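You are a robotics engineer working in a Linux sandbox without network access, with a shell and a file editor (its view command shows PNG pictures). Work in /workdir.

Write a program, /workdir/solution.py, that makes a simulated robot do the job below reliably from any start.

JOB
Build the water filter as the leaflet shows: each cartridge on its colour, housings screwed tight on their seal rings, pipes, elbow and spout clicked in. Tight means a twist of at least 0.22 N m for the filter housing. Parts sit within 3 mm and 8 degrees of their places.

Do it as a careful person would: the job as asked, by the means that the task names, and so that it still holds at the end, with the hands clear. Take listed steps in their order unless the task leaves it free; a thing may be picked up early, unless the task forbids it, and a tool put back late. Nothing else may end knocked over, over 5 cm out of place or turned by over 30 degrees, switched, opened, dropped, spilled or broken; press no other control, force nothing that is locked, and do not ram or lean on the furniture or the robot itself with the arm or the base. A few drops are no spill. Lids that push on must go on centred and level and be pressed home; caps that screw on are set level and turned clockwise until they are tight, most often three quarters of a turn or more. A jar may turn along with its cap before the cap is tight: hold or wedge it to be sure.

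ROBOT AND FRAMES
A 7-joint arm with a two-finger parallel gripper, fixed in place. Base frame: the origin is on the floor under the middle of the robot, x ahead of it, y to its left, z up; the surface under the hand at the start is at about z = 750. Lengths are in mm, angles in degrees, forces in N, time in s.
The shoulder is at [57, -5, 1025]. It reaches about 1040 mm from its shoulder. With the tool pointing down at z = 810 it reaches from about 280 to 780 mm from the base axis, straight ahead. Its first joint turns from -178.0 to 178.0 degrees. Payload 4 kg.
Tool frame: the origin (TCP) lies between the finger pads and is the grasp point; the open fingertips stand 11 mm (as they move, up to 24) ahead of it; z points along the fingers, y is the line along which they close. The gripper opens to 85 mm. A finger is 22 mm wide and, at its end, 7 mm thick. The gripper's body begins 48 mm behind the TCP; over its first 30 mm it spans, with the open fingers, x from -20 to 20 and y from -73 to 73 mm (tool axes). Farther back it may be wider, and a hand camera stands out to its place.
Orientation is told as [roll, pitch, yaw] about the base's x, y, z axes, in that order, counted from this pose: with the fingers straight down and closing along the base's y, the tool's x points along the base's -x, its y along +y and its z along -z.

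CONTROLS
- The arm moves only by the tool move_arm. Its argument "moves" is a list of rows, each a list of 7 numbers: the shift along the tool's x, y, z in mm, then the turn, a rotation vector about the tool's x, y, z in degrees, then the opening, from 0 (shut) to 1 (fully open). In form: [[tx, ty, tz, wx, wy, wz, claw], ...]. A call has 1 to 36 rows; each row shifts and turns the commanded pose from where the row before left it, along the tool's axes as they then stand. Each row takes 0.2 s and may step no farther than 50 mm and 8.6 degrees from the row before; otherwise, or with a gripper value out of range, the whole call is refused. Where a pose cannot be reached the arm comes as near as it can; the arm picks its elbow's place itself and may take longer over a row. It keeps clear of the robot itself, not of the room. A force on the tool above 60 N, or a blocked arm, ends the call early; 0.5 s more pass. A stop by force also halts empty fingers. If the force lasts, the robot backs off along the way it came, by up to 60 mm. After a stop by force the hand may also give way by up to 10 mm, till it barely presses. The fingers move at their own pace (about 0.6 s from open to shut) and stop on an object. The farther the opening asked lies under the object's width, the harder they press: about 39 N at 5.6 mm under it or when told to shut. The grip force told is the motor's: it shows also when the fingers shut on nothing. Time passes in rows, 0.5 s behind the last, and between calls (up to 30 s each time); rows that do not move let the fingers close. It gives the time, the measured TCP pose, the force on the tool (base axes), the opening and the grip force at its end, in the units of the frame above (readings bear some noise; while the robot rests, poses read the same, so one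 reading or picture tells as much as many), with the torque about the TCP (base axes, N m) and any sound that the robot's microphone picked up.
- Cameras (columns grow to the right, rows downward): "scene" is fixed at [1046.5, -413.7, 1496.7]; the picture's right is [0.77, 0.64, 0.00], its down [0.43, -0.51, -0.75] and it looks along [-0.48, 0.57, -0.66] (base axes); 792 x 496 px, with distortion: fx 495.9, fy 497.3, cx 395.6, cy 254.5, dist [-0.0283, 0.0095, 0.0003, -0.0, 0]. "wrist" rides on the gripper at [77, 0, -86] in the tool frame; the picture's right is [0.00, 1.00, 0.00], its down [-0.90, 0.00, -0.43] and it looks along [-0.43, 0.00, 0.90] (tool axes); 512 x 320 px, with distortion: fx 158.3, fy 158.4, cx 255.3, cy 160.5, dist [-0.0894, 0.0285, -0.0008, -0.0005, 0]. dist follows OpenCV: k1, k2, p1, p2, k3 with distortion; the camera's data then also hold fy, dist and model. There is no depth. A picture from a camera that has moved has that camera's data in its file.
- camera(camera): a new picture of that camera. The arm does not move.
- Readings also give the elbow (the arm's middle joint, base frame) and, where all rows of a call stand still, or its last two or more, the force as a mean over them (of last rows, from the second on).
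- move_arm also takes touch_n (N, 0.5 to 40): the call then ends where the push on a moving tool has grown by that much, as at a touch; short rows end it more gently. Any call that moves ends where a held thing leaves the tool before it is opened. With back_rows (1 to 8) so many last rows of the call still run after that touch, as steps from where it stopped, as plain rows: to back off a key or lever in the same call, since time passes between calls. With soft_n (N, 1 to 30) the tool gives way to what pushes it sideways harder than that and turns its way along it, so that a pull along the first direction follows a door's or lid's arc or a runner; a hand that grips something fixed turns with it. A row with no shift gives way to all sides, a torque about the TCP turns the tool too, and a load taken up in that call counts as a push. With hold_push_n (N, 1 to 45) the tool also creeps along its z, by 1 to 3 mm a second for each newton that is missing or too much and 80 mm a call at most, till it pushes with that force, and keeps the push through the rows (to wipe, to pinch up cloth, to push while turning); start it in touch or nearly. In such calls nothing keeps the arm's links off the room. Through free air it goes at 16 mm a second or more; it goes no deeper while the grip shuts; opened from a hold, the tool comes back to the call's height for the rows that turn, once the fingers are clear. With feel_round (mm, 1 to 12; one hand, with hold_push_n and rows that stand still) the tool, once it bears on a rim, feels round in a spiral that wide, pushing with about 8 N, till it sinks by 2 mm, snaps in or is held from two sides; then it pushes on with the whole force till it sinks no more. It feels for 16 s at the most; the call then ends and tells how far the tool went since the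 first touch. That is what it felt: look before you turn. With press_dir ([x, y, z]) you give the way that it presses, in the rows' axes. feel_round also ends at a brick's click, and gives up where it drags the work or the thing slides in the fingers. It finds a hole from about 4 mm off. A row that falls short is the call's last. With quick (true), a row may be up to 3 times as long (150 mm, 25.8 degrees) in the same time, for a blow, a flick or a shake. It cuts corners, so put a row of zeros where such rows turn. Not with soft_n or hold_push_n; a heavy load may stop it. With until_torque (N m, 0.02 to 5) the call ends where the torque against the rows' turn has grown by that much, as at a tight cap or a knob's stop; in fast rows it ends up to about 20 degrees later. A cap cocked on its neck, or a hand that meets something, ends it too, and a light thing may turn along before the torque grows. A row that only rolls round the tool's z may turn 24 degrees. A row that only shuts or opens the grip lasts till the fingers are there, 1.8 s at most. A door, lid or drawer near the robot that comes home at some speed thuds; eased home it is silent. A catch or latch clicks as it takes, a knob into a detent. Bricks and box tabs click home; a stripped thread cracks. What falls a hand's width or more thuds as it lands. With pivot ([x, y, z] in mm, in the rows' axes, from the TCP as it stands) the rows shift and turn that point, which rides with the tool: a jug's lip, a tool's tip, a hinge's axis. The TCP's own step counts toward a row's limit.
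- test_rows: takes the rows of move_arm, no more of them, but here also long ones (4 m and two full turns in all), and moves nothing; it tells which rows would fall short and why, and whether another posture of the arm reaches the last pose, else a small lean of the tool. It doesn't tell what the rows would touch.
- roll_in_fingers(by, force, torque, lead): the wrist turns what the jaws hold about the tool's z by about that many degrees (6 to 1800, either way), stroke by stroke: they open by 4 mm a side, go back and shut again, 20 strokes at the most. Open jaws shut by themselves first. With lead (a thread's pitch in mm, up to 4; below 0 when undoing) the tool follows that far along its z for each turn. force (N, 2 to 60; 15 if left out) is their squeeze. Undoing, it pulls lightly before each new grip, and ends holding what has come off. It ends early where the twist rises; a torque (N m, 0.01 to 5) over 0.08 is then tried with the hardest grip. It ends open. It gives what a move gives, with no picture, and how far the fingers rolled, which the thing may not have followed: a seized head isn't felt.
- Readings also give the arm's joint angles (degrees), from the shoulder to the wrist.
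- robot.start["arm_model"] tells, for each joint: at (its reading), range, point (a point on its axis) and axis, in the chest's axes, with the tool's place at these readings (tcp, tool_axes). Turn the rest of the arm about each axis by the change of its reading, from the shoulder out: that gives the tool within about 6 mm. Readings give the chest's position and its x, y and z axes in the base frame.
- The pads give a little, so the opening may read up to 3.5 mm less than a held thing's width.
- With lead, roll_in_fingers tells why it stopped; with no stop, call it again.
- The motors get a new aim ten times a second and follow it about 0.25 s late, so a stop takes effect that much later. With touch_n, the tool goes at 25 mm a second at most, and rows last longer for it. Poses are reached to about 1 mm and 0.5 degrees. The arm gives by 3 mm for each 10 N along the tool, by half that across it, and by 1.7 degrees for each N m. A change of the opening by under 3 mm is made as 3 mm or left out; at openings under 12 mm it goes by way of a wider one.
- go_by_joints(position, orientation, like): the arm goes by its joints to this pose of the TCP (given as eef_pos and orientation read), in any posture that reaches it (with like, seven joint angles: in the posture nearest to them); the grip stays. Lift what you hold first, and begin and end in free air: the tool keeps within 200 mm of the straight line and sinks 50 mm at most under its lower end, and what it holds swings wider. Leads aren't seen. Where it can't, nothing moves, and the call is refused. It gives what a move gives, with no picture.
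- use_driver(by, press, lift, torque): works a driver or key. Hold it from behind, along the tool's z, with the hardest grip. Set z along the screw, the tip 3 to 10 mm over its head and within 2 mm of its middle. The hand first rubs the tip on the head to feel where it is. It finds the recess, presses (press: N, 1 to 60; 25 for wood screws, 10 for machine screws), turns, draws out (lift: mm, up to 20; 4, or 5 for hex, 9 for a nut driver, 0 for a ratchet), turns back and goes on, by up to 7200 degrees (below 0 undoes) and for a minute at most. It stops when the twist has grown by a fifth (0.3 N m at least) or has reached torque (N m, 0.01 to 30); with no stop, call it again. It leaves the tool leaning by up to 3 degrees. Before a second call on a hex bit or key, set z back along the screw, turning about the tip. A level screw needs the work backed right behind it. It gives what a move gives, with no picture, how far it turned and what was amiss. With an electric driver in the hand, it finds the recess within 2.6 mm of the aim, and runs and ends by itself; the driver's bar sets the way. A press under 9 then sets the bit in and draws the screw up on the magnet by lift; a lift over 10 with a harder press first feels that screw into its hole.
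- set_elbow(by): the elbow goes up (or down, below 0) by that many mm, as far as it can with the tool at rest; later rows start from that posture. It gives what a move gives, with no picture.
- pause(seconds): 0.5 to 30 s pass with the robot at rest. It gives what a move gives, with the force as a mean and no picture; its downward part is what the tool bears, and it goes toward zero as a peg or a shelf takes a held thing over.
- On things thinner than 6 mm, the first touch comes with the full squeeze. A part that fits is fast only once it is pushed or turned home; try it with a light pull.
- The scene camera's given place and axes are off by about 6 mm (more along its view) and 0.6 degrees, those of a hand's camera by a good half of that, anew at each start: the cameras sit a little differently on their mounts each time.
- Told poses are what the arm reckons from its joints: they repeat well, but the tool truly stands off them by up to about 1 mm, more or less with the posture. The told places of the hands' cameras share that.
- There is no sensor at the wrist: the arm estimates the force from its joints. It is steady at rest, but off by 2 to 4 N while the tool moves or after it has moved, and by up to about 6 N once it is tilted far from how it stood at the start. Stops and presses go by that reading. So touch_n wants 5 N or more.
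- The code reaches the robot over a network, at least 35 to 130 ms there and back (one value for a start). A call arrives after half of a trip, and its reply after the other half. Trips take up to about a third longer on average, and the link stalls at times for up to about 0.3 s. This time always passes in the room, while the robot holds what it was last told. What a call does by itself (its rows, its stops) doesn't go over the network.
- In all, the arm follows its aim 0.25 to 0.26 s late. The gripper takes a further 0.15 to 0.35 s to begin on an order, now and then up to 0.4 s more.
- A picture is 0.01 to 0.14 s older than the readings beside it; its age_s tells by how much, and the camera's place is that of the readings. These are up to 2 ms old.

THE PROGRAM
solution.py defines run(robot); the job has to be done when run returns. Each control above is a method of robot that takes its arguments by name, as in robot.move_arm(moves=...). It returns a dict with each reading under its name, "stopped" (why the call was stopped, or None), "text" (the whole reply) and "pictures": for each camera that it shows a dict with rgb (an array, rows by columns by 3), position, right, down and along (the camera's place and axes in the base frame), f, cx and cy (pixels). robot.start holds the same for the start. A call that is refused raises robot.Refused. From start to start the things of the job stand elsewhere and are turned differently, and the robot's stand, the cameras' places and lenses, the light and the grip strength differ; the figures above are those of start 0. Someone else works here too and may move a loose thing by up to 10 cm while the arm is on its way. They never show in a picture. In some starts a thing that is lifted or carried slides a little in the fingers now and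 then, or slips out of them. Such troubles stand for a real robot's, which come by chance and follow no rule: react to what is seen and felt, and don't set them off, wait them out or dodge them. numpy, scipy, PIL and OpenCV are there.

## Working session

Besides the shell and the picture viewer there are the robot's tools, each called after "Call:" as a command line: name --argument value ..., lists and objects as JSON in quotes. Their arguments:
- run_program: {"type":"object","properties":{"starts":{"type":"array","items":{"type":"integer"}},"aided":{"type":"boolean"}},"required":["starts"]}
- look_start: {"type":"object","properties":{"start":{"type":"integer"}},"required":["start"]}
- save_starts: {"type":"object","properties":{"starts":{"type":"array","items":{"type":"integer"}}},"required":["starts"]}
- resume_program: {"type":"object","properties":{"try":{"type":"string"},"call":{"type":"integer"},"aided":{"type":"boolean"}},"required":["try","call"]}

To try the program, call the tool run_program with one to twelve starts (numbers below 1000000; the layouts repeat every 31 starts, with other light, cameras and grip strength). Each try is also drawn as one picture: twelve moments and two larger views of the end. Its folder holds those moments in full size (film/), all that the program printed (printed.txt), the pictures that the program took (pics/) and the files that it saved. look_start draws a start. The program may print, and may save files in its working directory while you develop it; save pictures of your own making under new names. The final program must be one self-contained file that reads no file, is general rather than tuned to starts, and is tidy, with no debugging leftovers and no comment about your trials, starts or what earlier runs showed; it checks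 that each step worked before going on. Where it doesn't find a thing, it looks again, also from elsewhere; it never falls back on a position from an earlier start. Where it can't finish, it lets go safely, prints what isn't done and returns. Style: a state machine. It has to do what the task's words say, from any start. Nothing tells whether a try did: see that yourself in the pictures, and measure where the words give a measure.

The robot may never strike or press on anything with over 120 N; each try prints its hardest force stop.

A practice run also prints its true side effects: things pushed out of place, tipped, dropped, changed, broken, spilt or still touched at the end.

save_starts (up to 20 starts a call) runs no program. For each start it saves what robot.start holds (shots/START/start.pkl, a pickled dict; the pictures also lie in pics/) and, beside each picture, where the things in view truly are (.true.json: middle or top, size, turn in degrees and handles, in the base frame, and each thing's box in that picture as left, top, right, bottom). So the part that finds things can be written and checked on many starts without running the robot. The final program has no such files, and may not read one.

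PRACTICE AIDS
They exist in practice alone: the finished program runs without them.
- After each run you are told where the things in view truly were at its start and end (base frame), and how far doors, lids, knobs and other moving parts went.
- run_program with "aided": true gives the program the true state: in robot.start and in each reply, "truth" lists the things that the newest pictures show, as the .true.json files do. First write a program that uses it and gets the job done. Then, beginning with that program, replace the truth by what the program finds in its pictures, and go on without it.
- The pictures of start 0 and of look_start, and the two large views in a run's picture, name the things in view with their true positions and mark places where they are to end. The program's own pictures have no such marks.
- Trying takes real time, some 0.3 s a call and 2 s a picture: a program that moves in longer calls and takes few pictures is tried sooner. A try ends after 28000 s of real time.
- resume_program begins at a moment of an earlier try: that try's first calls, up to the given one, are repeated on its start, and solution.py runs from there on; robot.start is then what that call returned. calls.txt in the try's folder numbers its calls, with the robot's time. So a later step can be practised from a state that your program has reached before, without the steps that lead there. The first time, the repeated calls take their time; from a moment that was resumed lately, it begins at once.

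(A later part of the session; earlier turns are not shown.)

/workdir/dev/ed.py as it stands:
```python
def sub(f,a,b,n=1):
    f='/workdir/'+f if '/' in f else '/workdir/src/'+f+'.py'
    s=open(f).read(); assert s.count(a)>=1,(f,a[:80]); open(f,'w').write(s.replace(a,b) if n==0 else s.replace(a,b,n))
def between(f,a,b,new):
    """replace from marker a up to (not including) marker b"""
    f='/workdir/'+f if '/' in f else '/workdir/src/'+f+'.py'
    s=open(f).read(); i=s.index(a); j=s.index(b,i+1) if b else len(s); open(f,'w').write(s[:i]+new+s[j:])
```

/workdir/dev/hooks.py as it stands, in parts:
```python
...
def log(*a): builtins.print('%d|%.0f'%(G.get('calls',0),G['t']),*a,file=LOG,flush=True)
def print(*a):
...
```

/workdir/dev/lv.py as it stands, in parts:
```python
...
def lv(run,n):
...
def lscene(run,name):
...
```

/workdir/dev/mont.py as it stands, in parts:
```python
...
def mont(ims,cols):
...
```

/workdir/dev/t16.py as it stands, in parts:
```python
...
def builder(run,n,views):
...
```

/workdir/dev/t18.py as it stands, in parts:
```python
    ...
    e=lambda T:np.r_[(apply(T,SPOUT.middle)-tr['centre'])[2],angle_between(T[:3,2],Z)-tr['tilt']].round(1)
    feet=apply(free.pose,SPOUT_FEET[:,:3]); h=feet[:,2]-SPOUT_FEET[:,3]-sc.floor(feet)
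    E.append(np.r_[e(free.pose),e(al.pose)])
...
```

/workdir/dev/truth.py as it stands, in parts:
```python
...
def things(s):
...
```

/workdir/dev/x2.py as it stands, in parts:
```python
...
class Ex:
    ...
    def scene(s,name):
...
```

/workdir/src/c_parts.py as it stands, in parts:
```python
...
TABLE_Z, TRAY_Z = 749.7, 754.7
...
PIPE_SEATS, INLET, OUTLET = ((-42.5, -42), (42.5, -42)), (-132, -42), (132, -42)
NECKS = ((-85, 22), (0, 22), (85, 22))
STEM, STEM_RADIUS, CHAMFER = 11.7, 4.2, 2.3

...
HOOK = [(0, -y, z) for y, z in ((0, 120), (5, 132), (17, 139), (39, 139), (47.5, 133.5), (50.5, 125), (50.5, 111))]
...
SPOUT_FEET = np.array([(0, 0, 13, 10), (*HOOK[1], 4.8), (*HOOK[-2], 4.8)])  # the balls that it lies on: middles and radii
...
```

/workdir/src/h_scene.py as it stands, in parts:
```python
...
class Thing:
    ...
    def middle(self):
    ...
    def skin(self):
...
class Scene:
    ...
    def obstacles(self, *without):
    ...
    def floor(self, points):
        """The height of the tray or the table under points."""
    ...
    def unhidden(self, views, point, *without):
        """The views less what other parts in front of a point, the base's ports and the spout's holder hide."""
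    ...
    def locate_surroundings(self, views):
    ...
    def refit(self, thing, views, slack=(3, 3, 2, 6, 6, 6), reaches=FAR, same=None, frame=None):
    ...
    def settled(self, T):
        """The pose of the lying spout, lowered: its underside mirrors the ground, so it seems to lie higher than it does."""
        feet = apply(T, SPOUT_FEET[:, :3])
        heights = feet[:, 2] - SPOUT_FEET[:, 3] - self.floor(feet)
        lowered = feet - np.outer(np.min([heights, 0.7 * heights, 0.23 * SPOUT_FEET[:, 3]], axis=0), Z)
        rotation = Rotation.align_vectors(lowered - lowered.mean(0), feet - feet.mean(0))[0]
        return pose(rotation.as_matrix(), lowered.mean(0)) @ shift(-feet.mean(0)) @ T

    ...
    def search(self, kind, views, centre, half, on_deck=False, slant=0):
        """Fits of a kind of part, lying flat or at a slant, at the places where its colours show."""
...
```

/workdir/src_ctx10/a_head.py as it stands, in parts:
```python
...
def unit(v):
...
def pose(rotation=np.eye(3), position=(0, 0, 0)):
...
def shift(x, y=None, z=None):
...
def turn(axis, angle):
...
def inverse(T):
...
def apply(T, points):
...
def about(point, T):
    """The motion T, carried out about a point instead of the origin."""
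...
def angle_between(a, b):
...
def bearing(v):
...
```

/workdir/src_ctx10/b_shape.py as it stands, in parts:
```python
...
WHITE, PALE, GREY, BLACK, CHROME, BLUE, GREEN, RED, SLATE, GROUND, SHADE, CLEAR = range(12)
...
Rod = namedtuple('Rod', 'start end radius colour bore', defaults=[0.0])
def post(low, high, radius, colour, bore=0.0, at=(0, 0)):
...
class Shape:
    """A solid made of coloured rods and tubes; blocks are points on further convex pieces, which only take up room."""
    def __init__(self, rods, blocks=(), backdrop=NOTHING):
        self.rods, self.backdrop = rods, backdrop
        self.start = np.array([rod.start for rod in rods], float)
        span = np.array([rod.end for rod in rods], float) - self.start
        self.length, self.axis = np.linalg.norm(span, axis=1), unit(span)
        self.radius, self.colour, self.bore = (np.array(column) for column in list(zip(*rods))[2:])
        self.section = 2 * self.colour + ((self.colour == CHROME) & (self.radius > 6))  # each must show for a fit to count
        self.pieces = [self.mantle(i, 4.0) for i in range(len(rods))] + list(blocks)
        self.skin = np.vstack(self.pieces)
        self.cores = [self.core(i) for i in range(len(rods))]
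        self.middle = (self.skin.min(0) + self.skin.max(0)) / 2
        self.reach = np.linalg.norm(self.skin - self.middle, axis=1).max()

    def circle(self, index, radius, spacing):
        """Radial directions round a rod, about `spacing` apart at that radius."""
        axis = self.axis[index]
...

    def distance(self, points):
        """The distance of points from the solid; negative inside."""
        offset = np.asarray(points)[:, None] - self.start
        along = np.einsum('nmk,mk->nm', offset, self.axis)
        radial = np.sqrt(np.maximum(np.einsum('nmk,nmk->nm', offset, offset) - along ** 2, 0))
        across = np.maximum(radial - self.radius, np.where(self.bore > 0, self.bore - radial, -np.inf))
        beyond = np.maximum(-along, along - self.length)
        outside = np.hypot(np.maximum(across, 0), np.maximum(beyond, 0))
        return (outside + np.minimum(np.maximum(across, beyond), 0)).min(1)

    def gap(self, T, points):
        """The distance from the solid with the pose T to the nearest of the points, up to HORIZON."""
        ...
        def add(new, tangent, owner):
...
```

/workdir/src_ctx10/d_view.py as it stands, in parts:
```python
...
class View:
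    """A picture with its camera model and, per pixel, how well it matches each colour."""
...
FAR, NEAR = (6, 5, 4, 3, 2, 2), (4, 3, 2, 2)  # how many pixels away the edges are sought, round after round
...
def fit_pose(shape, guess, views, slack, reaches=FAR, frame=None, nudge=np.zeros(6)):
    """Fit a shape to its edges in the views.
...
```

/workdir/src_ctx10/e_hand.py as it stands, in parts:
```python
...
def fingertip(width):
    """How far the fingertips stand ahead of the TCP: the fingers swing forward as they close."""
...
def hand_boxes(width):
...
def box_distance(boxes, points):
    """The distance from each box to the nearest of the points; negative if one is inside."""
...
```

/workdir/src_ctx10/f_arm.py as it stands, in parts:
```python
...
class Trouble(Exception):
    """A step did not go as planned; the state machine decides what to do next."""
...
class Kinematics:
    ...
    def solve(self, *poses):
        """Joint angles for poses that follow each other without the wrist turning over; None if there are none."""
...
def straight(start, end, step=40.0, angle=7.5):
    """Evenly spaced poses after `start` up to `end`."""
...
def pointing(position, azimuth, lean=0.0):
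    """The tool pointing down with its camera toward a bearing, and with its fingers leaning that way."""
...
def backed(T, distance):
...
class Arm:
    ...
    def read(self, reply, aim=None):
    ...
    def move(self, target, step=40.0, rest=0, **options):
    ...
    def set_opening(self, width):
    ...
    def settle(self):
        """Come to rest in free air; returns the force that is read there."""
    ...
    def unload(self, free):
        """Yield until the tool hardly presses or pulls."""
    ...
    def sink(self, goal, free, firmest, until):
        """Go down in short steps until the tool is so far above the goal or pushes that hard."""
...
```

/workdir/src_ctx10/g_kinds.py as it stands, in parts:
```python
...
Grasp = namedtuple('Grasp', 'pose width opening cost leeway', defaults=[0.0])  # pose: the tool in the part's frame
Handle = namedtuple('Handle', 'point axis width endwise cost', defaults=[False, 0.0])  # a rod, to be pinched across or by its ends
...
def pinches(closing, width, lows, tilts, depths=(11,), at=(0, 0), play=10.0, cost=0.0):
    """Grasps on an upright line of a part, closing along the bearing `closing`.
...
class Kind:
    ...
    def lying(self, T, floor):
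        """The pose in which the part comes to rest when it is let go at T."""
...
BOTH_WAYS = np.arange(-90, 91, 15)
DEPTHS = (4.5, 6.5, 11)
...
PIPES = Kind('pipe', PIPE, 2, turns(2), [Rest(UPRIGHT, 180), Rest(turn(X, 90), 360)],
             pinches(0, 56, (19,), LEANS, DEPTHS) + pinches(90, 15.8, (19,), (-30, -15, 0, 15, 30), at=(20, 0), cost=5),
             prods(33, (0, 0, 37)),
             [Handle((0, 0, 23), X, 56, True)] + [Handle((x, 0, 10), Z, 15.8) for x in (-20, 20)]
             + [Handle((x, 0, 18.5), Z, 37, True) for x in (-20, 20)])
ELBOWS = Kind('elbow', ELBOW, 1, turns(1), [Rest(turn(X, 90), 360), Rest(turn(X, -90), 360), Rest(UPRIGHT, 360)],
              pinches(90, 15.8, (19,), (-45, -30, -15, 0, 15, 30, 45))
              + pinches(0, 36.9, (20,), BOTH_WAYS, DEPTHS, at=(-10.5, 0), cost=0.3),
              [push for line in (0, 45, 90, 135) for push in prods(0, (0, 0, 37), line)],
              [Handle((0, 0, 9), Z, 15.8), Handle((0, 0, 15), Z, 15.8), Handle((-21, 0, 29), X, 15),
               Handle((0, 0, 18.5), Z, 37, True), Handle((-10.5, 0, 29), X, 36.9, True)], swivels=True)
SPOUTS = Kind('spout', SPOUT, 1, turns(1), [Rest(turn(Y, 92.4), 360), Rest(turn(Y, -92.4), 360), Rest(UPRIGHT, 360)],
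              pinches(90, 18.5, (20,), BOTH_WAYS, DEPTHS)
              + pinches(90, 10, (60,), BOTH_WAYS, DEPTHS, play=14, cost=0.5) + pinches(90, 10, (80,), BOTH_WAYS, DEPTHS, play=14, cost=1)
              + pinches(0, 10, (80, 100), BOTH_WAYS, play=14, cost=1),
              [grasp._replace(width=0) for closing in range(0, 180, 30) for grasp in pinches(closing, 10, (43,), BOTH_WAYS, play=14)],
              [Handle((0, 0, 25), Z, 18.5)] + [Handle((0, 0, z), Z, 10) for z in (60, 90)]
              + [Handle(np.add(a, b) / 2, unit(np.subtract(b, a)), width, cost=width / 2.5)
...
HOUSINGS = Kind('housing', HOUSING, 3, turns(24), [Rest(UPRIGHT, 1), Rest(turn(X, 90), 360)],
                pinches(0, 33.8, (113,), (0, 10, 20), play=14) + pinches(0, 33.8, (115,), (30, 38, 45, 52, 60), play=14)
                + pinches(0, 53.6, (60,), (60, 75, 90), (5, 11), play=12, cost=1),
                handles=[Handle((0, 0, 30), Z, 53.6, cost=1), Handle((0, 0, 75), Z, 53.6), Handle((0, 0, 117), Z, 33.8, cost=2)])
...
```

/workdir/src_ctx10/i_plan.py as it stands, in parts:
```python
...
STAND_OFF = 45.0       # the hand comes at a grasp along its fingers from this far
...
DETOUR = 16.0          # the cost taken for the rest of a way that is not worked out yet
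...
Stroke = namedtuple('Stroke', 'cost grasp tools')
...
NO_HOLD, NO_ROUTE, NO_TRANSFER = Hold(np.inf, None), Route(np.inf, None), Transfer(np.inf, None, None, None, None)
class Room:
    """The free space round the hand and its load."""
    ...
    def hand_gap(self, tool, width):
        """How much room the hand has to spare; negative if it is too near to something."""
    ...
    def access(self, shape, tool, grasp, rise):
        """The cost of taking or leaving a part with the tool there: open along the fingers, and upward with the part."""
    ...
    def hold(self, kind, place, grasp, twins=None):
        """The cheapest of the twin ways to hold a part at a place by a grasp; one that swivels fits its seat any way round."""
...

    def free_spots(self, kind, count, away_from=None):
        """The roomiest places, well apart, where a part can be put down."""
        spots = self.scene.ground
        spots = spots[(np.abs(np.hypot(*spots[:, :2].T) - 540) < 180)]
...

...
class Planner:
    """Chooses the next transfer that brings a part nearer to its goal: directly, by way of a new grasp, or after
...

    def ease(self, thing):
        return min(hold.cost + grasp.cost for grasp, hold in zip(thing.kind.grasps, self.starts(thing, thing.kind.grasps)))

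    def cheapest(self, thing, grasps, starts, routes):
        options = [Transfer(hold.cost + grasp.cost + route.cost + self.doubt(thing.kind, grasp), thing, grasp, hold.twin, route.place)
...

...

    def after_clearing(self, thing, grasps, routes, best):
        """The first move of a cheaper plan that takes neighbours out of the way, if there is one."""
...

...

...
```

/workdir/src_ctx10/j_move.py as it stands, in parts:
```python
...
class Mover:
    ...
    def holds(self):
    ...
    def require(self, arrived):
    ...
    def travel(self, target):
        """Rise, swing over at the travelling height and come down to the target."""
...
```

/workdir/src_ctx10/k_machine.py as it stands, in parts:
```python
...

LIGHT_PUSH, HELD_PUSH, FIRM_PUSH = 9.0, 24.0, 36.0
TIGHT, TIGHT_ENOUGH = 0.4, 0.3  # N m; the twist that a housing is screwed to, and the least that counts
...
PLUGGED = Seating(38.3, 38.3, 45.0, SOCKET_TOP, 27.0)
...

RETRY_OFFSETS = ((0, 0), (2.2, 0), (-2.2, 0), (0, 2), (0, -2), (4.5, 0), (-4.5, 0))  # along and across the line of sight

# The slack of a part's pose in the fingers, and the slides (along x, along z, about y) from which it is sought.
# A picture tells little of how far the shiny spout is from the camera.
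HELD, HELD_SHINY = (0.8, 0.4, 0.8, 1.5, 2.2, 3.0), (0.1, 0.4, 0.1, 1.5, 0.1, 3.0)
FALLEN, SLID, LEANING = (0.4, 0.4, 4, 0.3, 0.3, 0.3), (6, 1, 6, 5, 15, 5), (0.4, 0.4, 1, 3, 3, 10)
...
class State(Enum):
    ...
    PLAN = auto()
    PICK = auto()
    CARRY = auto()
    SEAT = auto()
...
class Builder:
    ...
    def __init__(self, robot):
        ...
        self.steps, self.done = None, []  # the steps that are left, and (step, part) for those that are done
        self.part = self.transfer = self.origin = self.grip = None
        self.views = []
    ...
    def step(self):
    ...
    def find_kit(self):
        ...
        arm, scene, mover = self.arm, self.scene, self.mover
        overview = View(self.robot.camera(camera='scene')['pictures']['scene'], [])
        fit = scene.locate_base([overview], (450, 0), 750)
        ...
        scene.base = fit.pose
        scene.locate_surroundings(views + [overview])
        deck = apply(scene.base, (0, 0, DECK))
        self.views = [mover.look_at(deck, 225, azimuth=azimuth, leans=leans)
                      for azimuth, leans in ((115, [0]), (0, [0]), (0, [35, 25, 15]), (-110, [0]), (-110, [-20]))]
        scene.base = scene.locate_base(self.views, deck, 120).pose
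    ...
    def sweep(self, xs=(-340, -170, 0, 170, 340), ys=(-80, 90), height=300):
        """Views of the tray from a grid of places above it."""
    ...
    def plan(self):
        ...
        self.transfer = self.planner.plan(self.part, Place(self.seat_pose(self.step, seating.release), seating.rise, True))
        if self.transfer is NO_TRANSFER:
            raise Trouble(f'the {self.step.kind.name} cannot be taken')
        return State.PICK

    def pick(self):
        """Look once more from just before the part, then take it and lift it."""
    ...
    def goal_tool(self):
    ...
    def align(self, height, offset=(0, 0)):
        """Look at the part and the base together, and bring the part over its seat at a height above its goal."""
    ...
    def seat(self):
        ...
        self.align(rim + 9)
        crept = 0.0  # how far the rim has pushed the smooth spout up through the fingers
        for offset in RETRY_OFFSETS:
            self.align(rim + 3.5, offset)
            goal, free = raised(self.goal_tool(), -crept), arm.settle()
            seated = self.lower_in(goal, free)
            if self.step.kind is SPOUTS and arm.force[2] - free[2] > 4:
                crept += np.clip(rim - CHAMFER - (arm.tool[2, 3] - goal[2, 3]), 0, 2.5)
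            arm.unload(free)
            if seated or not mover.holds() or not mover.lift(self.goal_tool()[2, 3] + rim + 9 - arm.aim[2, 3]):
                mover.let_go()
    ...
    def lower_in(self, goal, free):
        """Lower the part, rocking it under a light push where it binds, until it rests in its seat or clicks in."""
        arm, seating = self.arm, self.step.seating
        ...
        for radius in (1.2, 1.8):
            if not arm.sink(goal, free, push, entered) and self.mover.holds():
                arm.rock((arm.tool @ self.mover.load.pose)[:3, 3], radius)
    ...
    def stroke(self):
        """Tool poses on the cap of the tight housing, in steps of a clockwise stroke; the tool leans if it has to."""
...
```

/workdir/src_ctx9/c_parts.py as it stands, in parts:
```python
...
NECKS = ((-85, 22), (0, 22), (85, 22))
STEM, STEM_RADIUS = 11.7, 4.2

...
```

```bash
cd /workdir; cat > dev/t21.py <<'E'
# spout model variants: support and axial bias against the truth
exec(open('/workdir/dev/t16.py').read().split("if __name__=='__main__':\n    for run")[0])
C=[]
for f in sorted(glob.glob('/workdir/runs/02[0-9]*/log.txt')):
    run=f.split('/')[3]; s=int(run.split('start')[1])%31
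    L=[l for l in open(f).read().split('\n') if '   . ' not in l]
    i=next((k for k,l in enumerate(L) if re.search(r'LOCATE \d+ spout',l)),None)
    if i is None or s==5: continue
    n=int(L[i].split()[2]); vs=[int(l.split()[-1]) for l in L[i:i+12] if ' view ' in l][:2]
    try: b,V=builder(run,n,vs)
    except Exception as e: continue
    if b.part.kind is not SPOUTS: continue
    tr=[t for t in things(s) if 'spout' in t['name']][0]; sc=b.scene
    C.append((sc.refit(b.part,V).pose,sc.unhidden(V,b.part.middle,b.part),tr))
def model(dc=0,dh=0,r=(9.4,8.4,6.8),dt=0,flange=False,dy=0):
    H=[(0,y*(1+dy/50.5),z+dh) for _,y,z in HOOK]; H[-1]=(0,H[-1][1],H[-1][2]+dt)
    return Shape([post(0,12,4.2,CHROME)]+([post(12,14,10,CHROME),post(14,30+dc,r[0],CHROME)] if flange else [post(12,30+dc,r[0],CHROME)])+[post(30+dc,39+dc,r[1],CHROME),post(39+dc,42+dc,r[2],CHROME),post(42+dc,120+dh,4.8,CHROME)]+[Rod(a,b,4.8,CHROME) for a,b in zip(H,H[1:])])
for k in eval(sys.argv[1]):
    sh=model(**k); R=[]
    for T,V,tr in C:
        f=fit_pose(sh,T,V,(3,3,2,6,6,6),FAR); e=f.pose[:3,:3].T@(apply(f.pose,(0,-22.7,72))-tr['centre'])
        R.append([f.support,f.proof,e[1],e[2],apply(f.pose,(0,-22.7,72))[2]-tr['centre'][2],angle_between(f.pose[:3,2],Z)-tr['tilt']])
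    R=np.array(R); print(k,' '.join('%.3f'%x for x in R.mean(0)),'|',' '.join('%.2f'%x for x in R.std(0)[2:]),flush=True)
E
python3 dev/t21.py "[{},dict(dh=-2),dict(dc=-2),dict(dh=-2,dc=-2),dict(dh=-3,dc=-2),dict(dh=-2,dc=-4),dict(dh=-2,dc=-2,dt=-2),dict(dh=-2,dc=-2,dt=2),dict(dh=-2,dc=-2,r=(8.8,8.4,6.8)),dict(dh=-2,dc=-2,r=(8.8,8.4,6.8),flange=True),dict(dh=-2,dc=-2,dy=-1),dict(dh=-2,dc=-2,dy=1)]"
```

```text
{} 0.719 0.711 0.079 -1.697 1.222 -0.100 | 0.86 0.71 1.24 1.39
{'dh': -2} 0.760 0.752 0.084 -0.169 1.784 -0.030 | 0.84 0.68 1.10 1.18
{'dc': -2} 0.699 0.687 0.116 -1.620 1.020 -0.244 | 0.88 0.77 1.31 1.55
{'dh': -2, 'dc': -2} 0.741 0.731 0.068 -0.055 1.623 -0.018 | 0.83 0.67 1.09 1.22
{'dh': -3, 'dc': -2} 0.749 0.739 0.075 0.700 1.956 0.111 | 0.83 0.66 1.07 1.11
{'dh': -2, 'dc': -4} 0.722 0.705 0.121 -0.015 1.480 -0.130 | 0.84 0.68 1.14 1.30
{'dh': -2, 'dc': -2, 'dt': -2} 0.744 0.734 0.067 -0.013 1.690 0.076 | 0.83 0.67 1.17 1.26
{'dh': -2, 'dc': -2, 'dt': 2} 0.740 0.728 0.074 -0.064 1.578 -0.032 | 0.83 0.68 1.13 1.19
{'dh': -2, 'dc': -2, 'r': (8.8, 8.4, 6.8)} 0.764 0.753 0.093 -0.053 1.837 0.304 | 0.83 0.66 1.07 1.20
{'dh': -2, 'dc': -2, 'r': (8.8, 8.4, 6.8), 'flange': True} 0.724 0.715 0.094 -0.010 1.638 0.068 | 0.84 0.65 1.11 1.34
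{'dh': -2, 'dc': -2, 'dy': -1} 0.740 0.730 -0.119 -0.046 1.941 -0.048 | 0.83 0.66 1.07 1.11
{'dh': -2, 'dc': -2, 'dy': 1} 0.735 0.724 0.221 -0.029 1.189 -0.121 | 0.84 0.66 1.15 1.39
```

```bash
cd /workdir; cat > dev/t22.py <<'E'
exec(open('/workdir/dev/t21.py').read().split("def model")[0])
import multiprocessing as mp
def model(p):
    H=[(0,0,p[0])]+[(0,-p[1+2*i],p[2+2*i]) for i in range(4)]+[(0,-p[9],p[10]),(0,-p[9],p[11])]
    return Shape([post(0,12,4.2,CHROME),post(12,p[12],p[13],CHROME),post(p[12],p[14],p[15],CHROME),post(p[14],p[16],p[17],CHROME),post(p[16],p[0],p[18],CHROME)]+[Rod(a,b,p[18],CHROME) for a,b in zip(H,H[1:])])
def ev(p,full=False):
    sh=model(p); R=[]
    for T,V,tr in C:
        f=fit_pose(sh,T@shift(0,0,1.6),V,(3,3,2,6,6,6),NEAR); e=f.pose[:3,:3].T@(apply(f.pose,(0,-22.7,72))-tr['centre'])
        R.append([f.support,f.proof,e[1],e[2],apply(f.pose,(0,-22.7,72))[2]-tr['centre'][2],angle_between(f.pose[:3,2],Z)-tr['tilt']])
    R=np.array(R)
    return (R.mean(0).round(2),R.std(0).round(2)) if full else R[:,0].mean()-0.02*R[:,3].mean()**2-0.02*R[:,2].mean()**2
p=np.array([118,5,130,17,137,39,137,47.5,131.5,50.5,123,109,30,8.9,39,8.4,42,6.8,4.8]); st=np.array([3,1,2,3,1,3,1,1.5,1.5,.7,3,2,3,.4,2,.4,2,.6,.25])
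best=ev(p); print(best,ev(p,1),flush=True); t0=time.time()
with mp.Pool(2) as P:
  for it in range(3):
    for i in range(len(p)):
        Q=[p+s*st[i]*np.eye(len(p))[i] for s in (1,-1)]; r=P.map(ev,Q); k=int(np.argmax(r))
        if r[k]>best+0.001: best,p=r[k],Q[k]
    print('%.3f'%best,p.round(1).tolist(),ev(p,1),int(time.time()-t0),flush=True)
E
timeout 560 python3 dev/t22.py
```

```text
0.7761899393349405 (array([ 0.78,  0.77,  0.09, -0.18,  1.93,  0.18]), array([0.06, 0.07, 0.85, 0.68, 1.03, 1.13]))
0.789 [118.0, 6.0, 130.0, 17.0, 137.0, 39.0, 137.0, 47.5, 131.5, 50.5, 120.0, 107.0, 33.0, 8.9, 39.0, 8.4, 42.0, 6.2, 4.8] (array([0.79, 0.78, 0.11, 0.03, 1.99, 0.36]), array([0.06, 0.07, 0.84, 0.69, 1.15, 1.14])) 30
0.789 [118.0, 6.0, 130.0, 17.0, 137.0, 39.0, 137.0, 47.5, 131.5, 50.5, 120.0, 107.0, 33.0, 8.9, 39.0, 8.4, 42.0, 6.2, 4.8] (array([0.79, 0.78, 0.11, 0.03, 1.99, 0.36]), array([0.06, 0.07, 0.84, 0.69, 1.15, 1.14])) 60
0.789 [118.0, 6.0, 130.0, 17.0, 137.0, 39.0, 137.0, 47.5, 131.5, 50.5, 120.0, 107.0, 33.0, 8.9, 39.0, 8.4, 42.0, 6.2, 4.8] (array([0.79, 0.78, 0.11, 0.03, 1.99, 0.36]), array([0.06, 0.07, 0.84, 0.69, 1.15, 1.14])) 89
```

```bash
cd /workdir; cat > /tmp/e.py <<'E'
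exec(open('/workdir/dev/ed.py').read())
between('c_parts',"HOOK = ","SPOUT_FEET",'''HOOK = [(0, -y, z) for y, z in ((0, 118), (5.5, 130), (17, 137), (39, 137), (47.5, 131.5), (50.5, 121), (50.5, 108))]
SPOUT = Shape([post(0, 12, STEM_RADIUS, CHROME), post(12, 33, 8.9, CHROME), post(33, 39, 8.4, CHROME), post(39, 42, 6.4, CHROME),
               post(42, 118, 4.8, CHROME)] + [Rod(start, end, 4.8, CHROME) for start, end in zip(HOOK, HOOK[1:])])
''')
sub('h_scene',"np.outer(np.min([heights, 0.7 * heights, 0.23 * SPOUT_FEET[:, 3]], axis=0), Z)","np.outer(np.minimum(np.minimum(heights, 0.7 * heights), (3, 2, 2)), Z)")
E
python3 /tmp/e.py; python3 dev/t18.py | cut -c1-80
```

```text
021 L3 free [3.6 0.5] set [1.2 0. ] feet [5.1 3.2 4.6] 93 xy [-3.5  1.8 -2.6]
022 L0 free [1.4 0.1] set [-0.1  0.4] feet [ 2.2 11.3  1.9] 85 xy [-1.8 -1.8 -0.
022 L14 free [-0.2 -0.8] set [-2.3 -1.3] feet [ 5.2 12.1  1.8] 87 xy [-0.4 -2.4 
022 L24 free [ 1.1 -1.1] set [-0.5 -0.7] feet [ 1.7  2.8 13. ] 94 xy [-1.1  0.  
023 L1 free [ 1.2 -0.3] set [-1.  -0.5] feet [ 3.5 15.3  4. ] 84 xy [-1.4 -0.  -
023 L3 free [2.7 0.4] set [ 0.4 -0.1] feet [5.2 3.3 2.3] 93 xy [-2.6 -0.4 -2.4]
023 L8 free [2.3 0.7] set [0.3 0.6] feet [ 3.1 15.8  9.1] 88 xy [-2.3  0.2 -0.4]
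023 L9 free [2.7 3.6] set [0.8 3.1] feet [ 8.6 10.3  1.2] 90 xy [-2.9 -0.4  0.3]
023 L16 free [3.5 1.3] set [1.4 0.2] feet [3.6 0.6 6.2] 93 xy [-3.3 -0.9 -1.9]
023 L17 free [0.3 0.9] set [-1.1  1.5] feet [ 1.1 10.8  2.9] 84 xy [-0.4 -0.2 -1
023 L21 free [2.1 1. ] set [0.  0.5] feet [ 6.7 11.7  1.5] 91 xy [-2.3 -1.1 -2.1
023 L26 free [1.1 1.2] set [-1.   0.4] feet [ 3.5  1.1 20.3] 94 xy [-1.3  0.1 -0
024 L2 free [ 2.1 -1. ] set [ 0.7 -0.4] feet [ 1.1  3.9 23.5] 93 xy [-2.  -0.5 -
024 L3 free [2.8 0.4] set [ 0.4 -0.2] feet [4.2 2.6 3.7] 93 xy [-2.8  0.5 -0.4]
024 L4 free [ 2.3 -0.5] set [ 0.2 -0.6] feet [ 3.1 11.2 13.8] 89 xy [-2.4 -0.7 -
024 L7 free [ 0.7 -0.5] set [-0.8 -0.1] feet [1.5 9.8 9.5] 89 xy [-0.7 -1.5 -1.2
024 L10 free [1.2 1.5] set [-1.   0.4] feet [12.3  1.1  2.4] 99 xy [-1.   0.8 -1
024 L11 free [2.5 1.2] set [0.1 0.4] feet [5.1 2.  4.5] 93 xy [-2.4 -0.2 -1.6]
024 L12 free [1.1 0.5] set [-1.2  0.1] feet [ 7.5 16.7  2.3] 87 xy [-1.2 -0.1 -0
024 L13 free [ 0.9 -1.2] set [-0.2 -0.6] feet [ 0.9 16.1  2.1] 88 xy [-1.   0.4 
025 L1 free [ 1.7 -0.9] set [-0.5 -1.1] feet [ 3.4 16.4  4.9] 84 xy [-2.1 -1.1 -
025 L2 free [2.4 0.2] set [0.6 0.3] feet [ 2.5  2.9 23. ] 93 xy [-2.4 -0.3 -1.9]
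025 L3 free [3.9 1.3] set [1.5 0.5] feet [5.2 2.  5.3] 93 xy [-3.9 -0.1 -1.1]
025 L4 free [ 2.7 -0.5] set [ 0.4 -0.8] feet [ 3.6 11.6 14.1] 89 xy [-2.8 -1.5 -
025 L22 free [ 1.  -1.5] set [-1.5 -2. ] feet [ 5.1 12.7 10.8] 90 xy [-1.1 -0.9 
025 L16 free [4.1 1. ] set [1.6 0.4] feet [5.2 2.6 5.5] 93 xy [-4.  -0.5 -1.1]
[ 1.97  0.29 -0.06  0.02] [1.1  1.1  0.97 0.94]
```

```bash
cd /workdir; cat > /tmp/e.py <<'E'
exec(open('/workdir/dev/ed.py').read())
# deeper collar grasps
sub('g_kinds',"              pinches(90, 18.5, (20,), BOTH_WAYS, DEPTHS)\n","              [grasp for depth, cost in ((4.5, 1.6), (6.5, 0.6), (8.5, 0), (11, 0))\n               for grasp in pinches(90, 18, (20,), BOTH_WAYS, (depth,), cost=cost)]\n")
sub('g_kinds',"[Handle((0, 0, 25), Z, 18.5)]","[Handle((0, 0, 25), Z, 18)]")
sub('c_parts',"STEM, STEM_RADIUS, CHAMFER = 11.7, 4.2, 2.3","STEM, STEM_RADIUS = 11.7, 4.2")
between('k_machine',"RETRY_OFFSETS =","\n\n# The slack",'''# Where a part is tried if it does not go in: along and across the line of sight.
RETRY_OFFSETS = ((0, 0), (2.2, 0), (-2.2, 0), (1.1, 1.9), (-1.1, -1.9), (4.4, 0), (-4.4, 0), (-1.1, 1.9), (1.1, -1.9), (6.6, 0), (-6.6, 0))''')
between('k_machine',"        crept = 0.0","            if seated or not mover.holds()",'''        for offset in RETRY_OFFSETS:
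            self.align(rim + 3.5, offset)
            free = arm.settle()
            seated = self.lower_in(self.goal_tool(), free)
            arm.unload(free)
''')
between('k_machine','        """Lower the part, rocking','            if not arm.sink(goal, free, push, entered) and','''        """Lower the part until it rests in its seat or clicks in; where it binds, rock it under a light push.

        The smooth spout is not rocked, as it would creep in the fingers.
        """
        arm, seating = self.arm, self.step.seating
        push, radii = (SPOUT_PUSH, ()) if self.step.kind is SPOUTS else (LIGHT_PUSH / (1 if seating is PLUGGED else 2), (1.2, 1.8))
        entered = seating.entered - seating.release
        for radius in radii:
''')
sub('k_machine',"LIGHT_PUSH, HELD_PUSH, FIRM_PUSH = 9.0, 24.0, 36.0","LIGHT_PUSH, SPOUT_PUSH, HELD_PUSH, FIRM_PUSH = 9.0, 10.5, 24.0, 36.0")
# find_kit retry
sub('k_machine',"        overview = View(","        scene.tray, scene.leaflet, self.eye.whites = None, None, []\n        overview = View(")
sub('k_machine',"        scene.locate_surroundings(views + [overview])\n","        scene.locate_surroundings(views + [overview])\n        if scene.floor(scene.base[:3, 3]) != TRAY_Z:\n            raise Trouble('the tray is not found')\n")
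# shove
sub('i_plan',"    def free_spots(self",'''    def sweep(self, thing, point, way, length):
        """The tool's poses at both ends of a level stroke in which the closed fingers push a point of a part along."""
        for lean, under in product((0, 25, 45), (6, 3, 0)):
            tool = pointing(point - under * Z, bearing(point), lean) @ shift(11 * np.sign(lean), 0, -fingertip(0))
            starts = (shift(-back * way) @ tool for back in range(15, 50, 4))
            start = next((T for T in starts if box_distance(hand_boxes(0), apply(inverse(T), thing.skin)).min() > 4), None)
            if start is not None:
                end, grasp = shift((length + 5) * way) @ start, Grasp(inverse(thing.pose) @ start, 0, 0, 0)
                if self.kinematics.solve(start, end) is not None and all(self.hand_gap(T, 0) > 0 for T in straight(start, end, 10)):
                    if self.access(thing.kind.shape, start, grasp, 0.0) < np.inf:
                        return start, end
        return None

    def free_spots(self''')
sub('i_plan',"    def after_clearing(self",'''    def shove(self, thing):
        """The stroke that is likely to push a part to where it is easiest to take; the part turns about its far end."""
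        kind, room, best = thing.kind, self.room(thing), Stroke(np.inf, None, None)
        tall, ground = room.points[room.points[:, 2] > TRAY_Z + 12], KDTree(self.scene.ground[:, :2])
        ends = apply(thing.pose, kind.shape.ends)
        for point, way, length in product(ends, map(heading, range(0, 360, 30)), (25, 50, 75)):
            lever = point - thing.middle
            angle = np.degrees(np.cross(lever, length * way)[2] / (lever @ lever + (0.6 * kind.shape.reach) ** 2))
            pushed = shift(length * way) @ about(point, turn(Z, angle)) @ thing.pose
            after = Thing(kind, kind.lying(pushed, self.scene.floor(point + length * way)))
            if abs(angle) < 50 and kind.shape.gap(after.pose, tall) > 1 and ground.query(after.skin[::9, :2])[0].max() < 25:
                tools = room.sweep(thing, point, way, length)
                if tools:
                    best = min(best, Stroke(self.ease(after, thing) + length / 25, None, tools), key=lambda stroke: stroke.cost)
        return best.tools

    def after_clearing(self''')
between('i_plan',"    def ease(self","    def cheapest",'''    def ease(self, thing, *without):
        grasps = thing.kind.grasps
        return min(hold.cost + grasp.cost for grasp, hold in zip(grasps, self.starts(thing, grasps, *without)))

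''')
sub('b_shape',"        self.reach = np.linalg.norm(self.skin - self.middle, axis=1).max()\n","        self.reach = np.linalg.norm(self.skin - self.middle, axis=1).max()\n        inner = np.vstack(self.cores)\n        self.ends = inner[np.unique([inner.argmin(0), inner.argmax(0)])]\n")
sub('k_machine',"    PICK = auto()\n","    SHOVE = auto()\n    PICK = auto()\n")
between('k_machine',"        if self.transfer is NO_TRANSFER:\n","    def pick(self)",'''        hopeless = self.transfer is NO_TRANSFER or (self.scene.snags and self.transfer.grasp.leeway)
        self.stroke_ends = self.planner.shove(self.part) if hopeless else None
        if self.transfer is NO_TRANSFER and not self.stroke_ends:
            raise Trouble(f'the {self.step.kind.name} cannot be taken')
        return State.SHOVE if self.stroke_ends else State.PICK

    def shove(self):
        """Push a part that the fingers cannot get round a little way along."""
        arm, (start, end) = self.arm, self.stroke_ends
        arm.set_opening(0)
        self.mover.travel(backed(start, STAND_OFF))
        self.mover.require(arm.move(start, 8, touch_n=9))
        arm.move(end, 5, touch_n=10)
        arm.move(shift(4 * unit((start - end)[:3, 3])) @ arm.tool)
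        self.mover.require(arm.move(backed(arm.tool, STAND_OFF), 12))
        self.scene.snags = []
        return State.LOCATE

''')
sub('k_machine',"self.part = self.transfer = self.origin = self.grip = None","self.part = self.transfer = self.origin = self.grip = self.stroke_ends = None")
E
python3 /tmp/e.py; cat > dev/t23.py <<'E'
# shove planning on logged scenes: t23.py run:planN ...
exec(open('/workdir/dev/lv.py').read().split("if __name__")[0])
ims=[]
for a in sys.argv[1:]:
    run,name=a.split(':'); sc,kin,part,d=lscene(run,name); P=Planner(sc,kin); t0=time.time()
    E=[]; _e=P.ease
    def ease(t,*w): r=_e(t,*w); E.append((r,t.pose)); return r
    P.ease=ease
    r=P.shove(part); print(a,'n',len(E),'finite',sum(np.isfinite(e[0]) for e in E),'t%.0f'%(time.time()-t0),part.kind.shape.ends.round().tolist())
    im=np.full((400,400,3),255,np.uint8); c=part.middle; px=lambda p:(int(200-(p[1]-c[1])*1.3),int(200-(p[0]-c[0])*1.3))
    for p in sc.obstacles(part): cv2.circle(im,px(p),1,(150,150,150),-1)
    for p in part.skin: cv2.circle(im,px(p),1,(255,0,0),-1)
    if r:
        tips=[apply(T,(0,0,fingertip(0))) for T in r]; cv2.arrowedLine(im,px(tips[0]),px(tips[1]),(0,0,255),2); print(tips[0].round(),tips[1].round(),'lean',angle_between(r[0][:3,2],-Z))
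    ims.append(im)
cv2.imwrite('/workdir/dev/z.png',mont(ims,3))
E
ls runs/025_start3101/v/plan* runs/025_start3103/v/plan* | xargs -n1 basename | tr '\n' ' '; python3 dev/t23.py 025_start3101:plan18 025_start3101:plan55 025_start3103:plan61
```

```text
plan106.pkl plan119.pkl plan120.pkl plan18.pkl plan23.pkl plan36.pkl plan49.pkl plan50.pkl plan55.pkl plan56.pkl plan68.pkl plan69.pkl plan82.pkl plan94.pkl plan109.pkl plan121.pkl plan133.pkl plan145.pkl plan18.pkl plan23.pkl plan61.pkl plan73.pkl plan85.pkl plan97.pkl 025_start3101:plan18 n 3 finite 0 t3 [[0.0, 0.0, 3.0], [0.0, -21.0, 137.0], [0.0, -50.0, 118.0]]
025_start3101:plan55 n 7 finite 0 t2 [[0.0, 0.0, 3.0], [0.0, -21.0, 137.0], [0.0, -50.0, 118.0]]
025_start3103:plan61 n 0 finite 0 t0 [[0.0, 0.0, 3.0], [0.0, -21.0, 137.0], [0.0, -50.0, 118.0]]
```

View /workdir/dev/z.png

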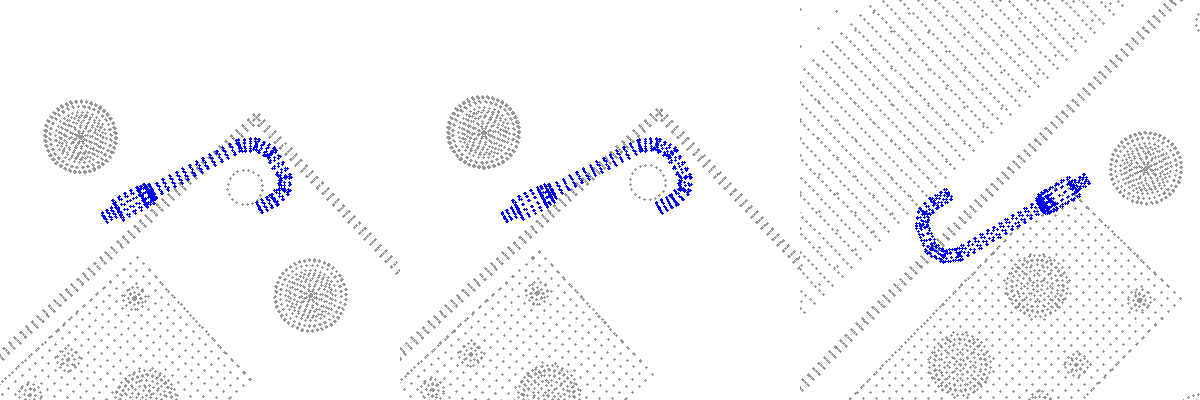

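```bash
cd /workdir; cat > dev/t23.py <<'E'
# shove planning on logged scenes: t23.py run:planN ...
exec(open('/workdir/dev/lv.py').read().split("if __name__")[0])
def scene_of(a):
    run,name=a.split(':'); sc,kin,part,d=lscene(run,name)
    if part.kind is SPOUTS and not any(t.mounted for t in sc.things):
        sc.things=[part]+[Thing(HOUSINGS,sc.base@shift(*at,40.5),True) for at in NECKS]+[Thing(PIPES,sc.base@shift(*at,38.3),True) for at in PIPE_SEATS]+[Thing(ELBOWS,sc.base@shift(*INLET,38.3),True)]
    return sc,kin,part
def draw(sc,part,r,E=()):
    im=np.full((400,400,3),255,np.uint8); c=part.middle; px=lambda p:(int(200-(p[1]-c[1])*1.3),int(200-(p[0]-c[0])*1.3))
    for p in sc.ground: cv2.circle(im,px(p),2,(0,200,0),-1)
    for p in sc.obstacles(part): cv2.circle(im,px(p),1,(150,150,150),-1)
    for e,T in E:
        for p in apply(T,np.vstack(part.kind.shape.cores)): cv2.circle(im,px(p),1,(0,160,255) if np.isfinite(e) else (255,200,200),-1)
    for p in part.skin: cv2.circle(im,px(p),1,(255,0,0),-1)
    if r:
        tips=[apply(T,(0,0,fingertip(0))) for T in r]; cv2.arrowedLine(im,px(tips[0]),px(tips[1]),(0,0,255),2)
    return im
if __name__=='__main__':
  ims=[]
  for a in sys.argv[1:]:
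    sc,kin,part=scene_of(a); P=Planner(sc,kin); t0=time.time()
    E=[]; _e=P.ease; S=[]; _s=Room.sweep
    def ease(t,*w): r=_e(t,*w); E.append((r,t.pose)); return r
    def sw(s,*a): r=_s(s,*a); S.append(r); return r
    P.ease=ease; Room.sweep=sw
    r=P.shove(part); Room.sweep=_s; print(a,'clear',len(S),'swept',len(E),'finite',sum(np.isfinite(e[0]) for e in E),'t%.0f'%(time.time()-t0),r and 'lean %d'%angle_between(r[0][:3,2],-Z))
    ims.append(draw(sc,part,r,E))
  cv2.imwrite('/workdir/dev/z.png',mont(ims,3))
E
python3 dev/t23.py 023_start125:plan138 025_start3101:plan55 025_start3103:plan61
```

```text
023_start125:plan138 clear 39 swept 0 finite 0 t3 None
025_start3101:plan55 clear 36 swept 0 finite 0 t2 None
025_start3103:plan61 clear 17 swept 0 finite 0 t2 None
```

View /workdir/dev/z.png

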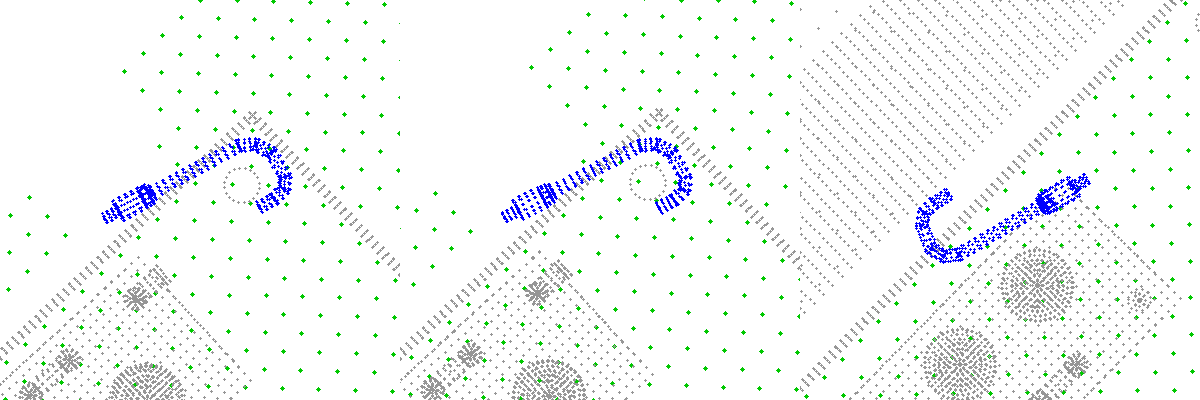

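```bash
cd /workdir; cat > /tmp/e.py <<'E'
exec(open('/workdir/dev/ed.py').read())
between('i_plan',"    def sweep(self","    def free_spots(self",'''    def nudges(self, point, radius):
        """Tool poses with the closed fingertips at a point on a rod's axis, from the lowest and steepest onward."""
        tools = [pointing(point + rise * Z, bearing(point) + side, lean) @ shift(11 * np.sign(lean), 0, -fingertip(0))
                 for rise, lean, side in product((-5, 0, 0.4 * radius), (0, 20, 35, 50), (0, 35, -35, 70, -70))]
        return [tool for tool in tools if self.kinematics.solve(tool) is not None and self.hand_gap(tool, 0) > 0]

    def sweep(self, thing, tool, way, length):
        """Both ends of a level stroke through a tool pose that pushes a part along; None if there is no room for it."""
        starts = (shift(-back * way) @ tool for back in range(12, 50, 4))
        start = next((T for T in starts if box_distance(hand_boxes(0), apply(inverse(T), thing.skin)).min() > 3), None)
        if start is None:
            return None
        end, grasp = shift((length + 4) * way) @ start, Grasp(inverse(thing.pose) @ start, 0, 0, 0)
        path = [start, *straight(start, end, 10), backed(end, STAND_OFF)]
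        free = self.kinematics.solve(start, end) is not None and all(self.hand_gap(T, 0) > 0 for T in path)
        return (start, end) if free and self.access(thing.kind.shape, start, grasp, 0.0) < np.inf else None

''')
between('i_plan',"    def shove(self","    def after_clearing(self",'''    def shove(self, thing):
        """The stroke that is likely to push a part to where it is easiest to take; the part turns about its far end."""
        kind, room, best = thing.kind, self.room(thing), Stroke(np.inf, None, None)
        tall, ground = room.points[room.points[:, 2] > TRAY_Z + 12], KDTree(self.scene.ground[:, :2])
        for point, radius in kind.shape.knots():
            point = apply(thing.pose, point)
            lever, tools = point - thing.middle, room.nudges(point, radius)
            for way, length in product(map(heading, range(0, 360, 30)), (25, 50, 75)):
                angle = np.degrees(np.cross(lever, length * way)[2] / (lever @ lever + (0.6 * kind.shape.reach) ** 2))
                pushed = shift(length * way) @ about(point, turn(Z, angle)) @ thing.pose
                after = Thing(kind, kind.lying(pushed, self.scene.floor(point + length * way)))
                gap = kind.shape.gap(after.pose, tall)
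                cost = length / 25 - gap / 10 + max(np.hypot(*after.middle[:2]) - 750, 0) / 25
                if abs(angle) < 50 and gap > -2 and cost < best.cost and ground.query(after.middle[:2])[0] < 25:
                    ends = next(filter(None, (room.sweep(thing, tool, way, length) for tool in tools)), None)
                    cost += min(self.ease(after, thing), DETOUR) if ends else np.inf
                    best = Stroke(cost, None, ends) if cost < best.cost else best
        return best.tools

''')
sub('b_shape',"        inner = np.vstack(self.cores)\n        self.ends = inner[np.unique([inner.argmin(0), inner.argmax(0)])]\n","")
sub('b_shape',"    def distance(self, points):",'''    def knots(self):
        """Points on the rods' axes, well apart and the thickest first, each with its rod's radius."""
        knots = []
        for rod, share in product(sorted(self.rods, key=lambda rod: -rod.radius), (0.5, 0.15, 0.85)):
            point = np.add(rod.start, share * np.subtract(rod.end, rod.start))
            if all(np.linalg.norm(point - other) > 24 for other, _ in knots):
                knots.append((point, rod.radius))
        return knots

    def distance(self, points):''')
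E
python3 /tmp/e.py; python3 dev/t23.py 023_start125:plan138 025_start3101:plan55 025_start3103:plan61
```

```text
023_start125:plan138 clear 751 swept 18 finite 0 t8 lean 34
025_start3101:plan55 clear 304 swept 6 finite 0 t4 lean 34
025_start3103:plan61 clear 72 swept 9 finite 0 t5 lean 50
```

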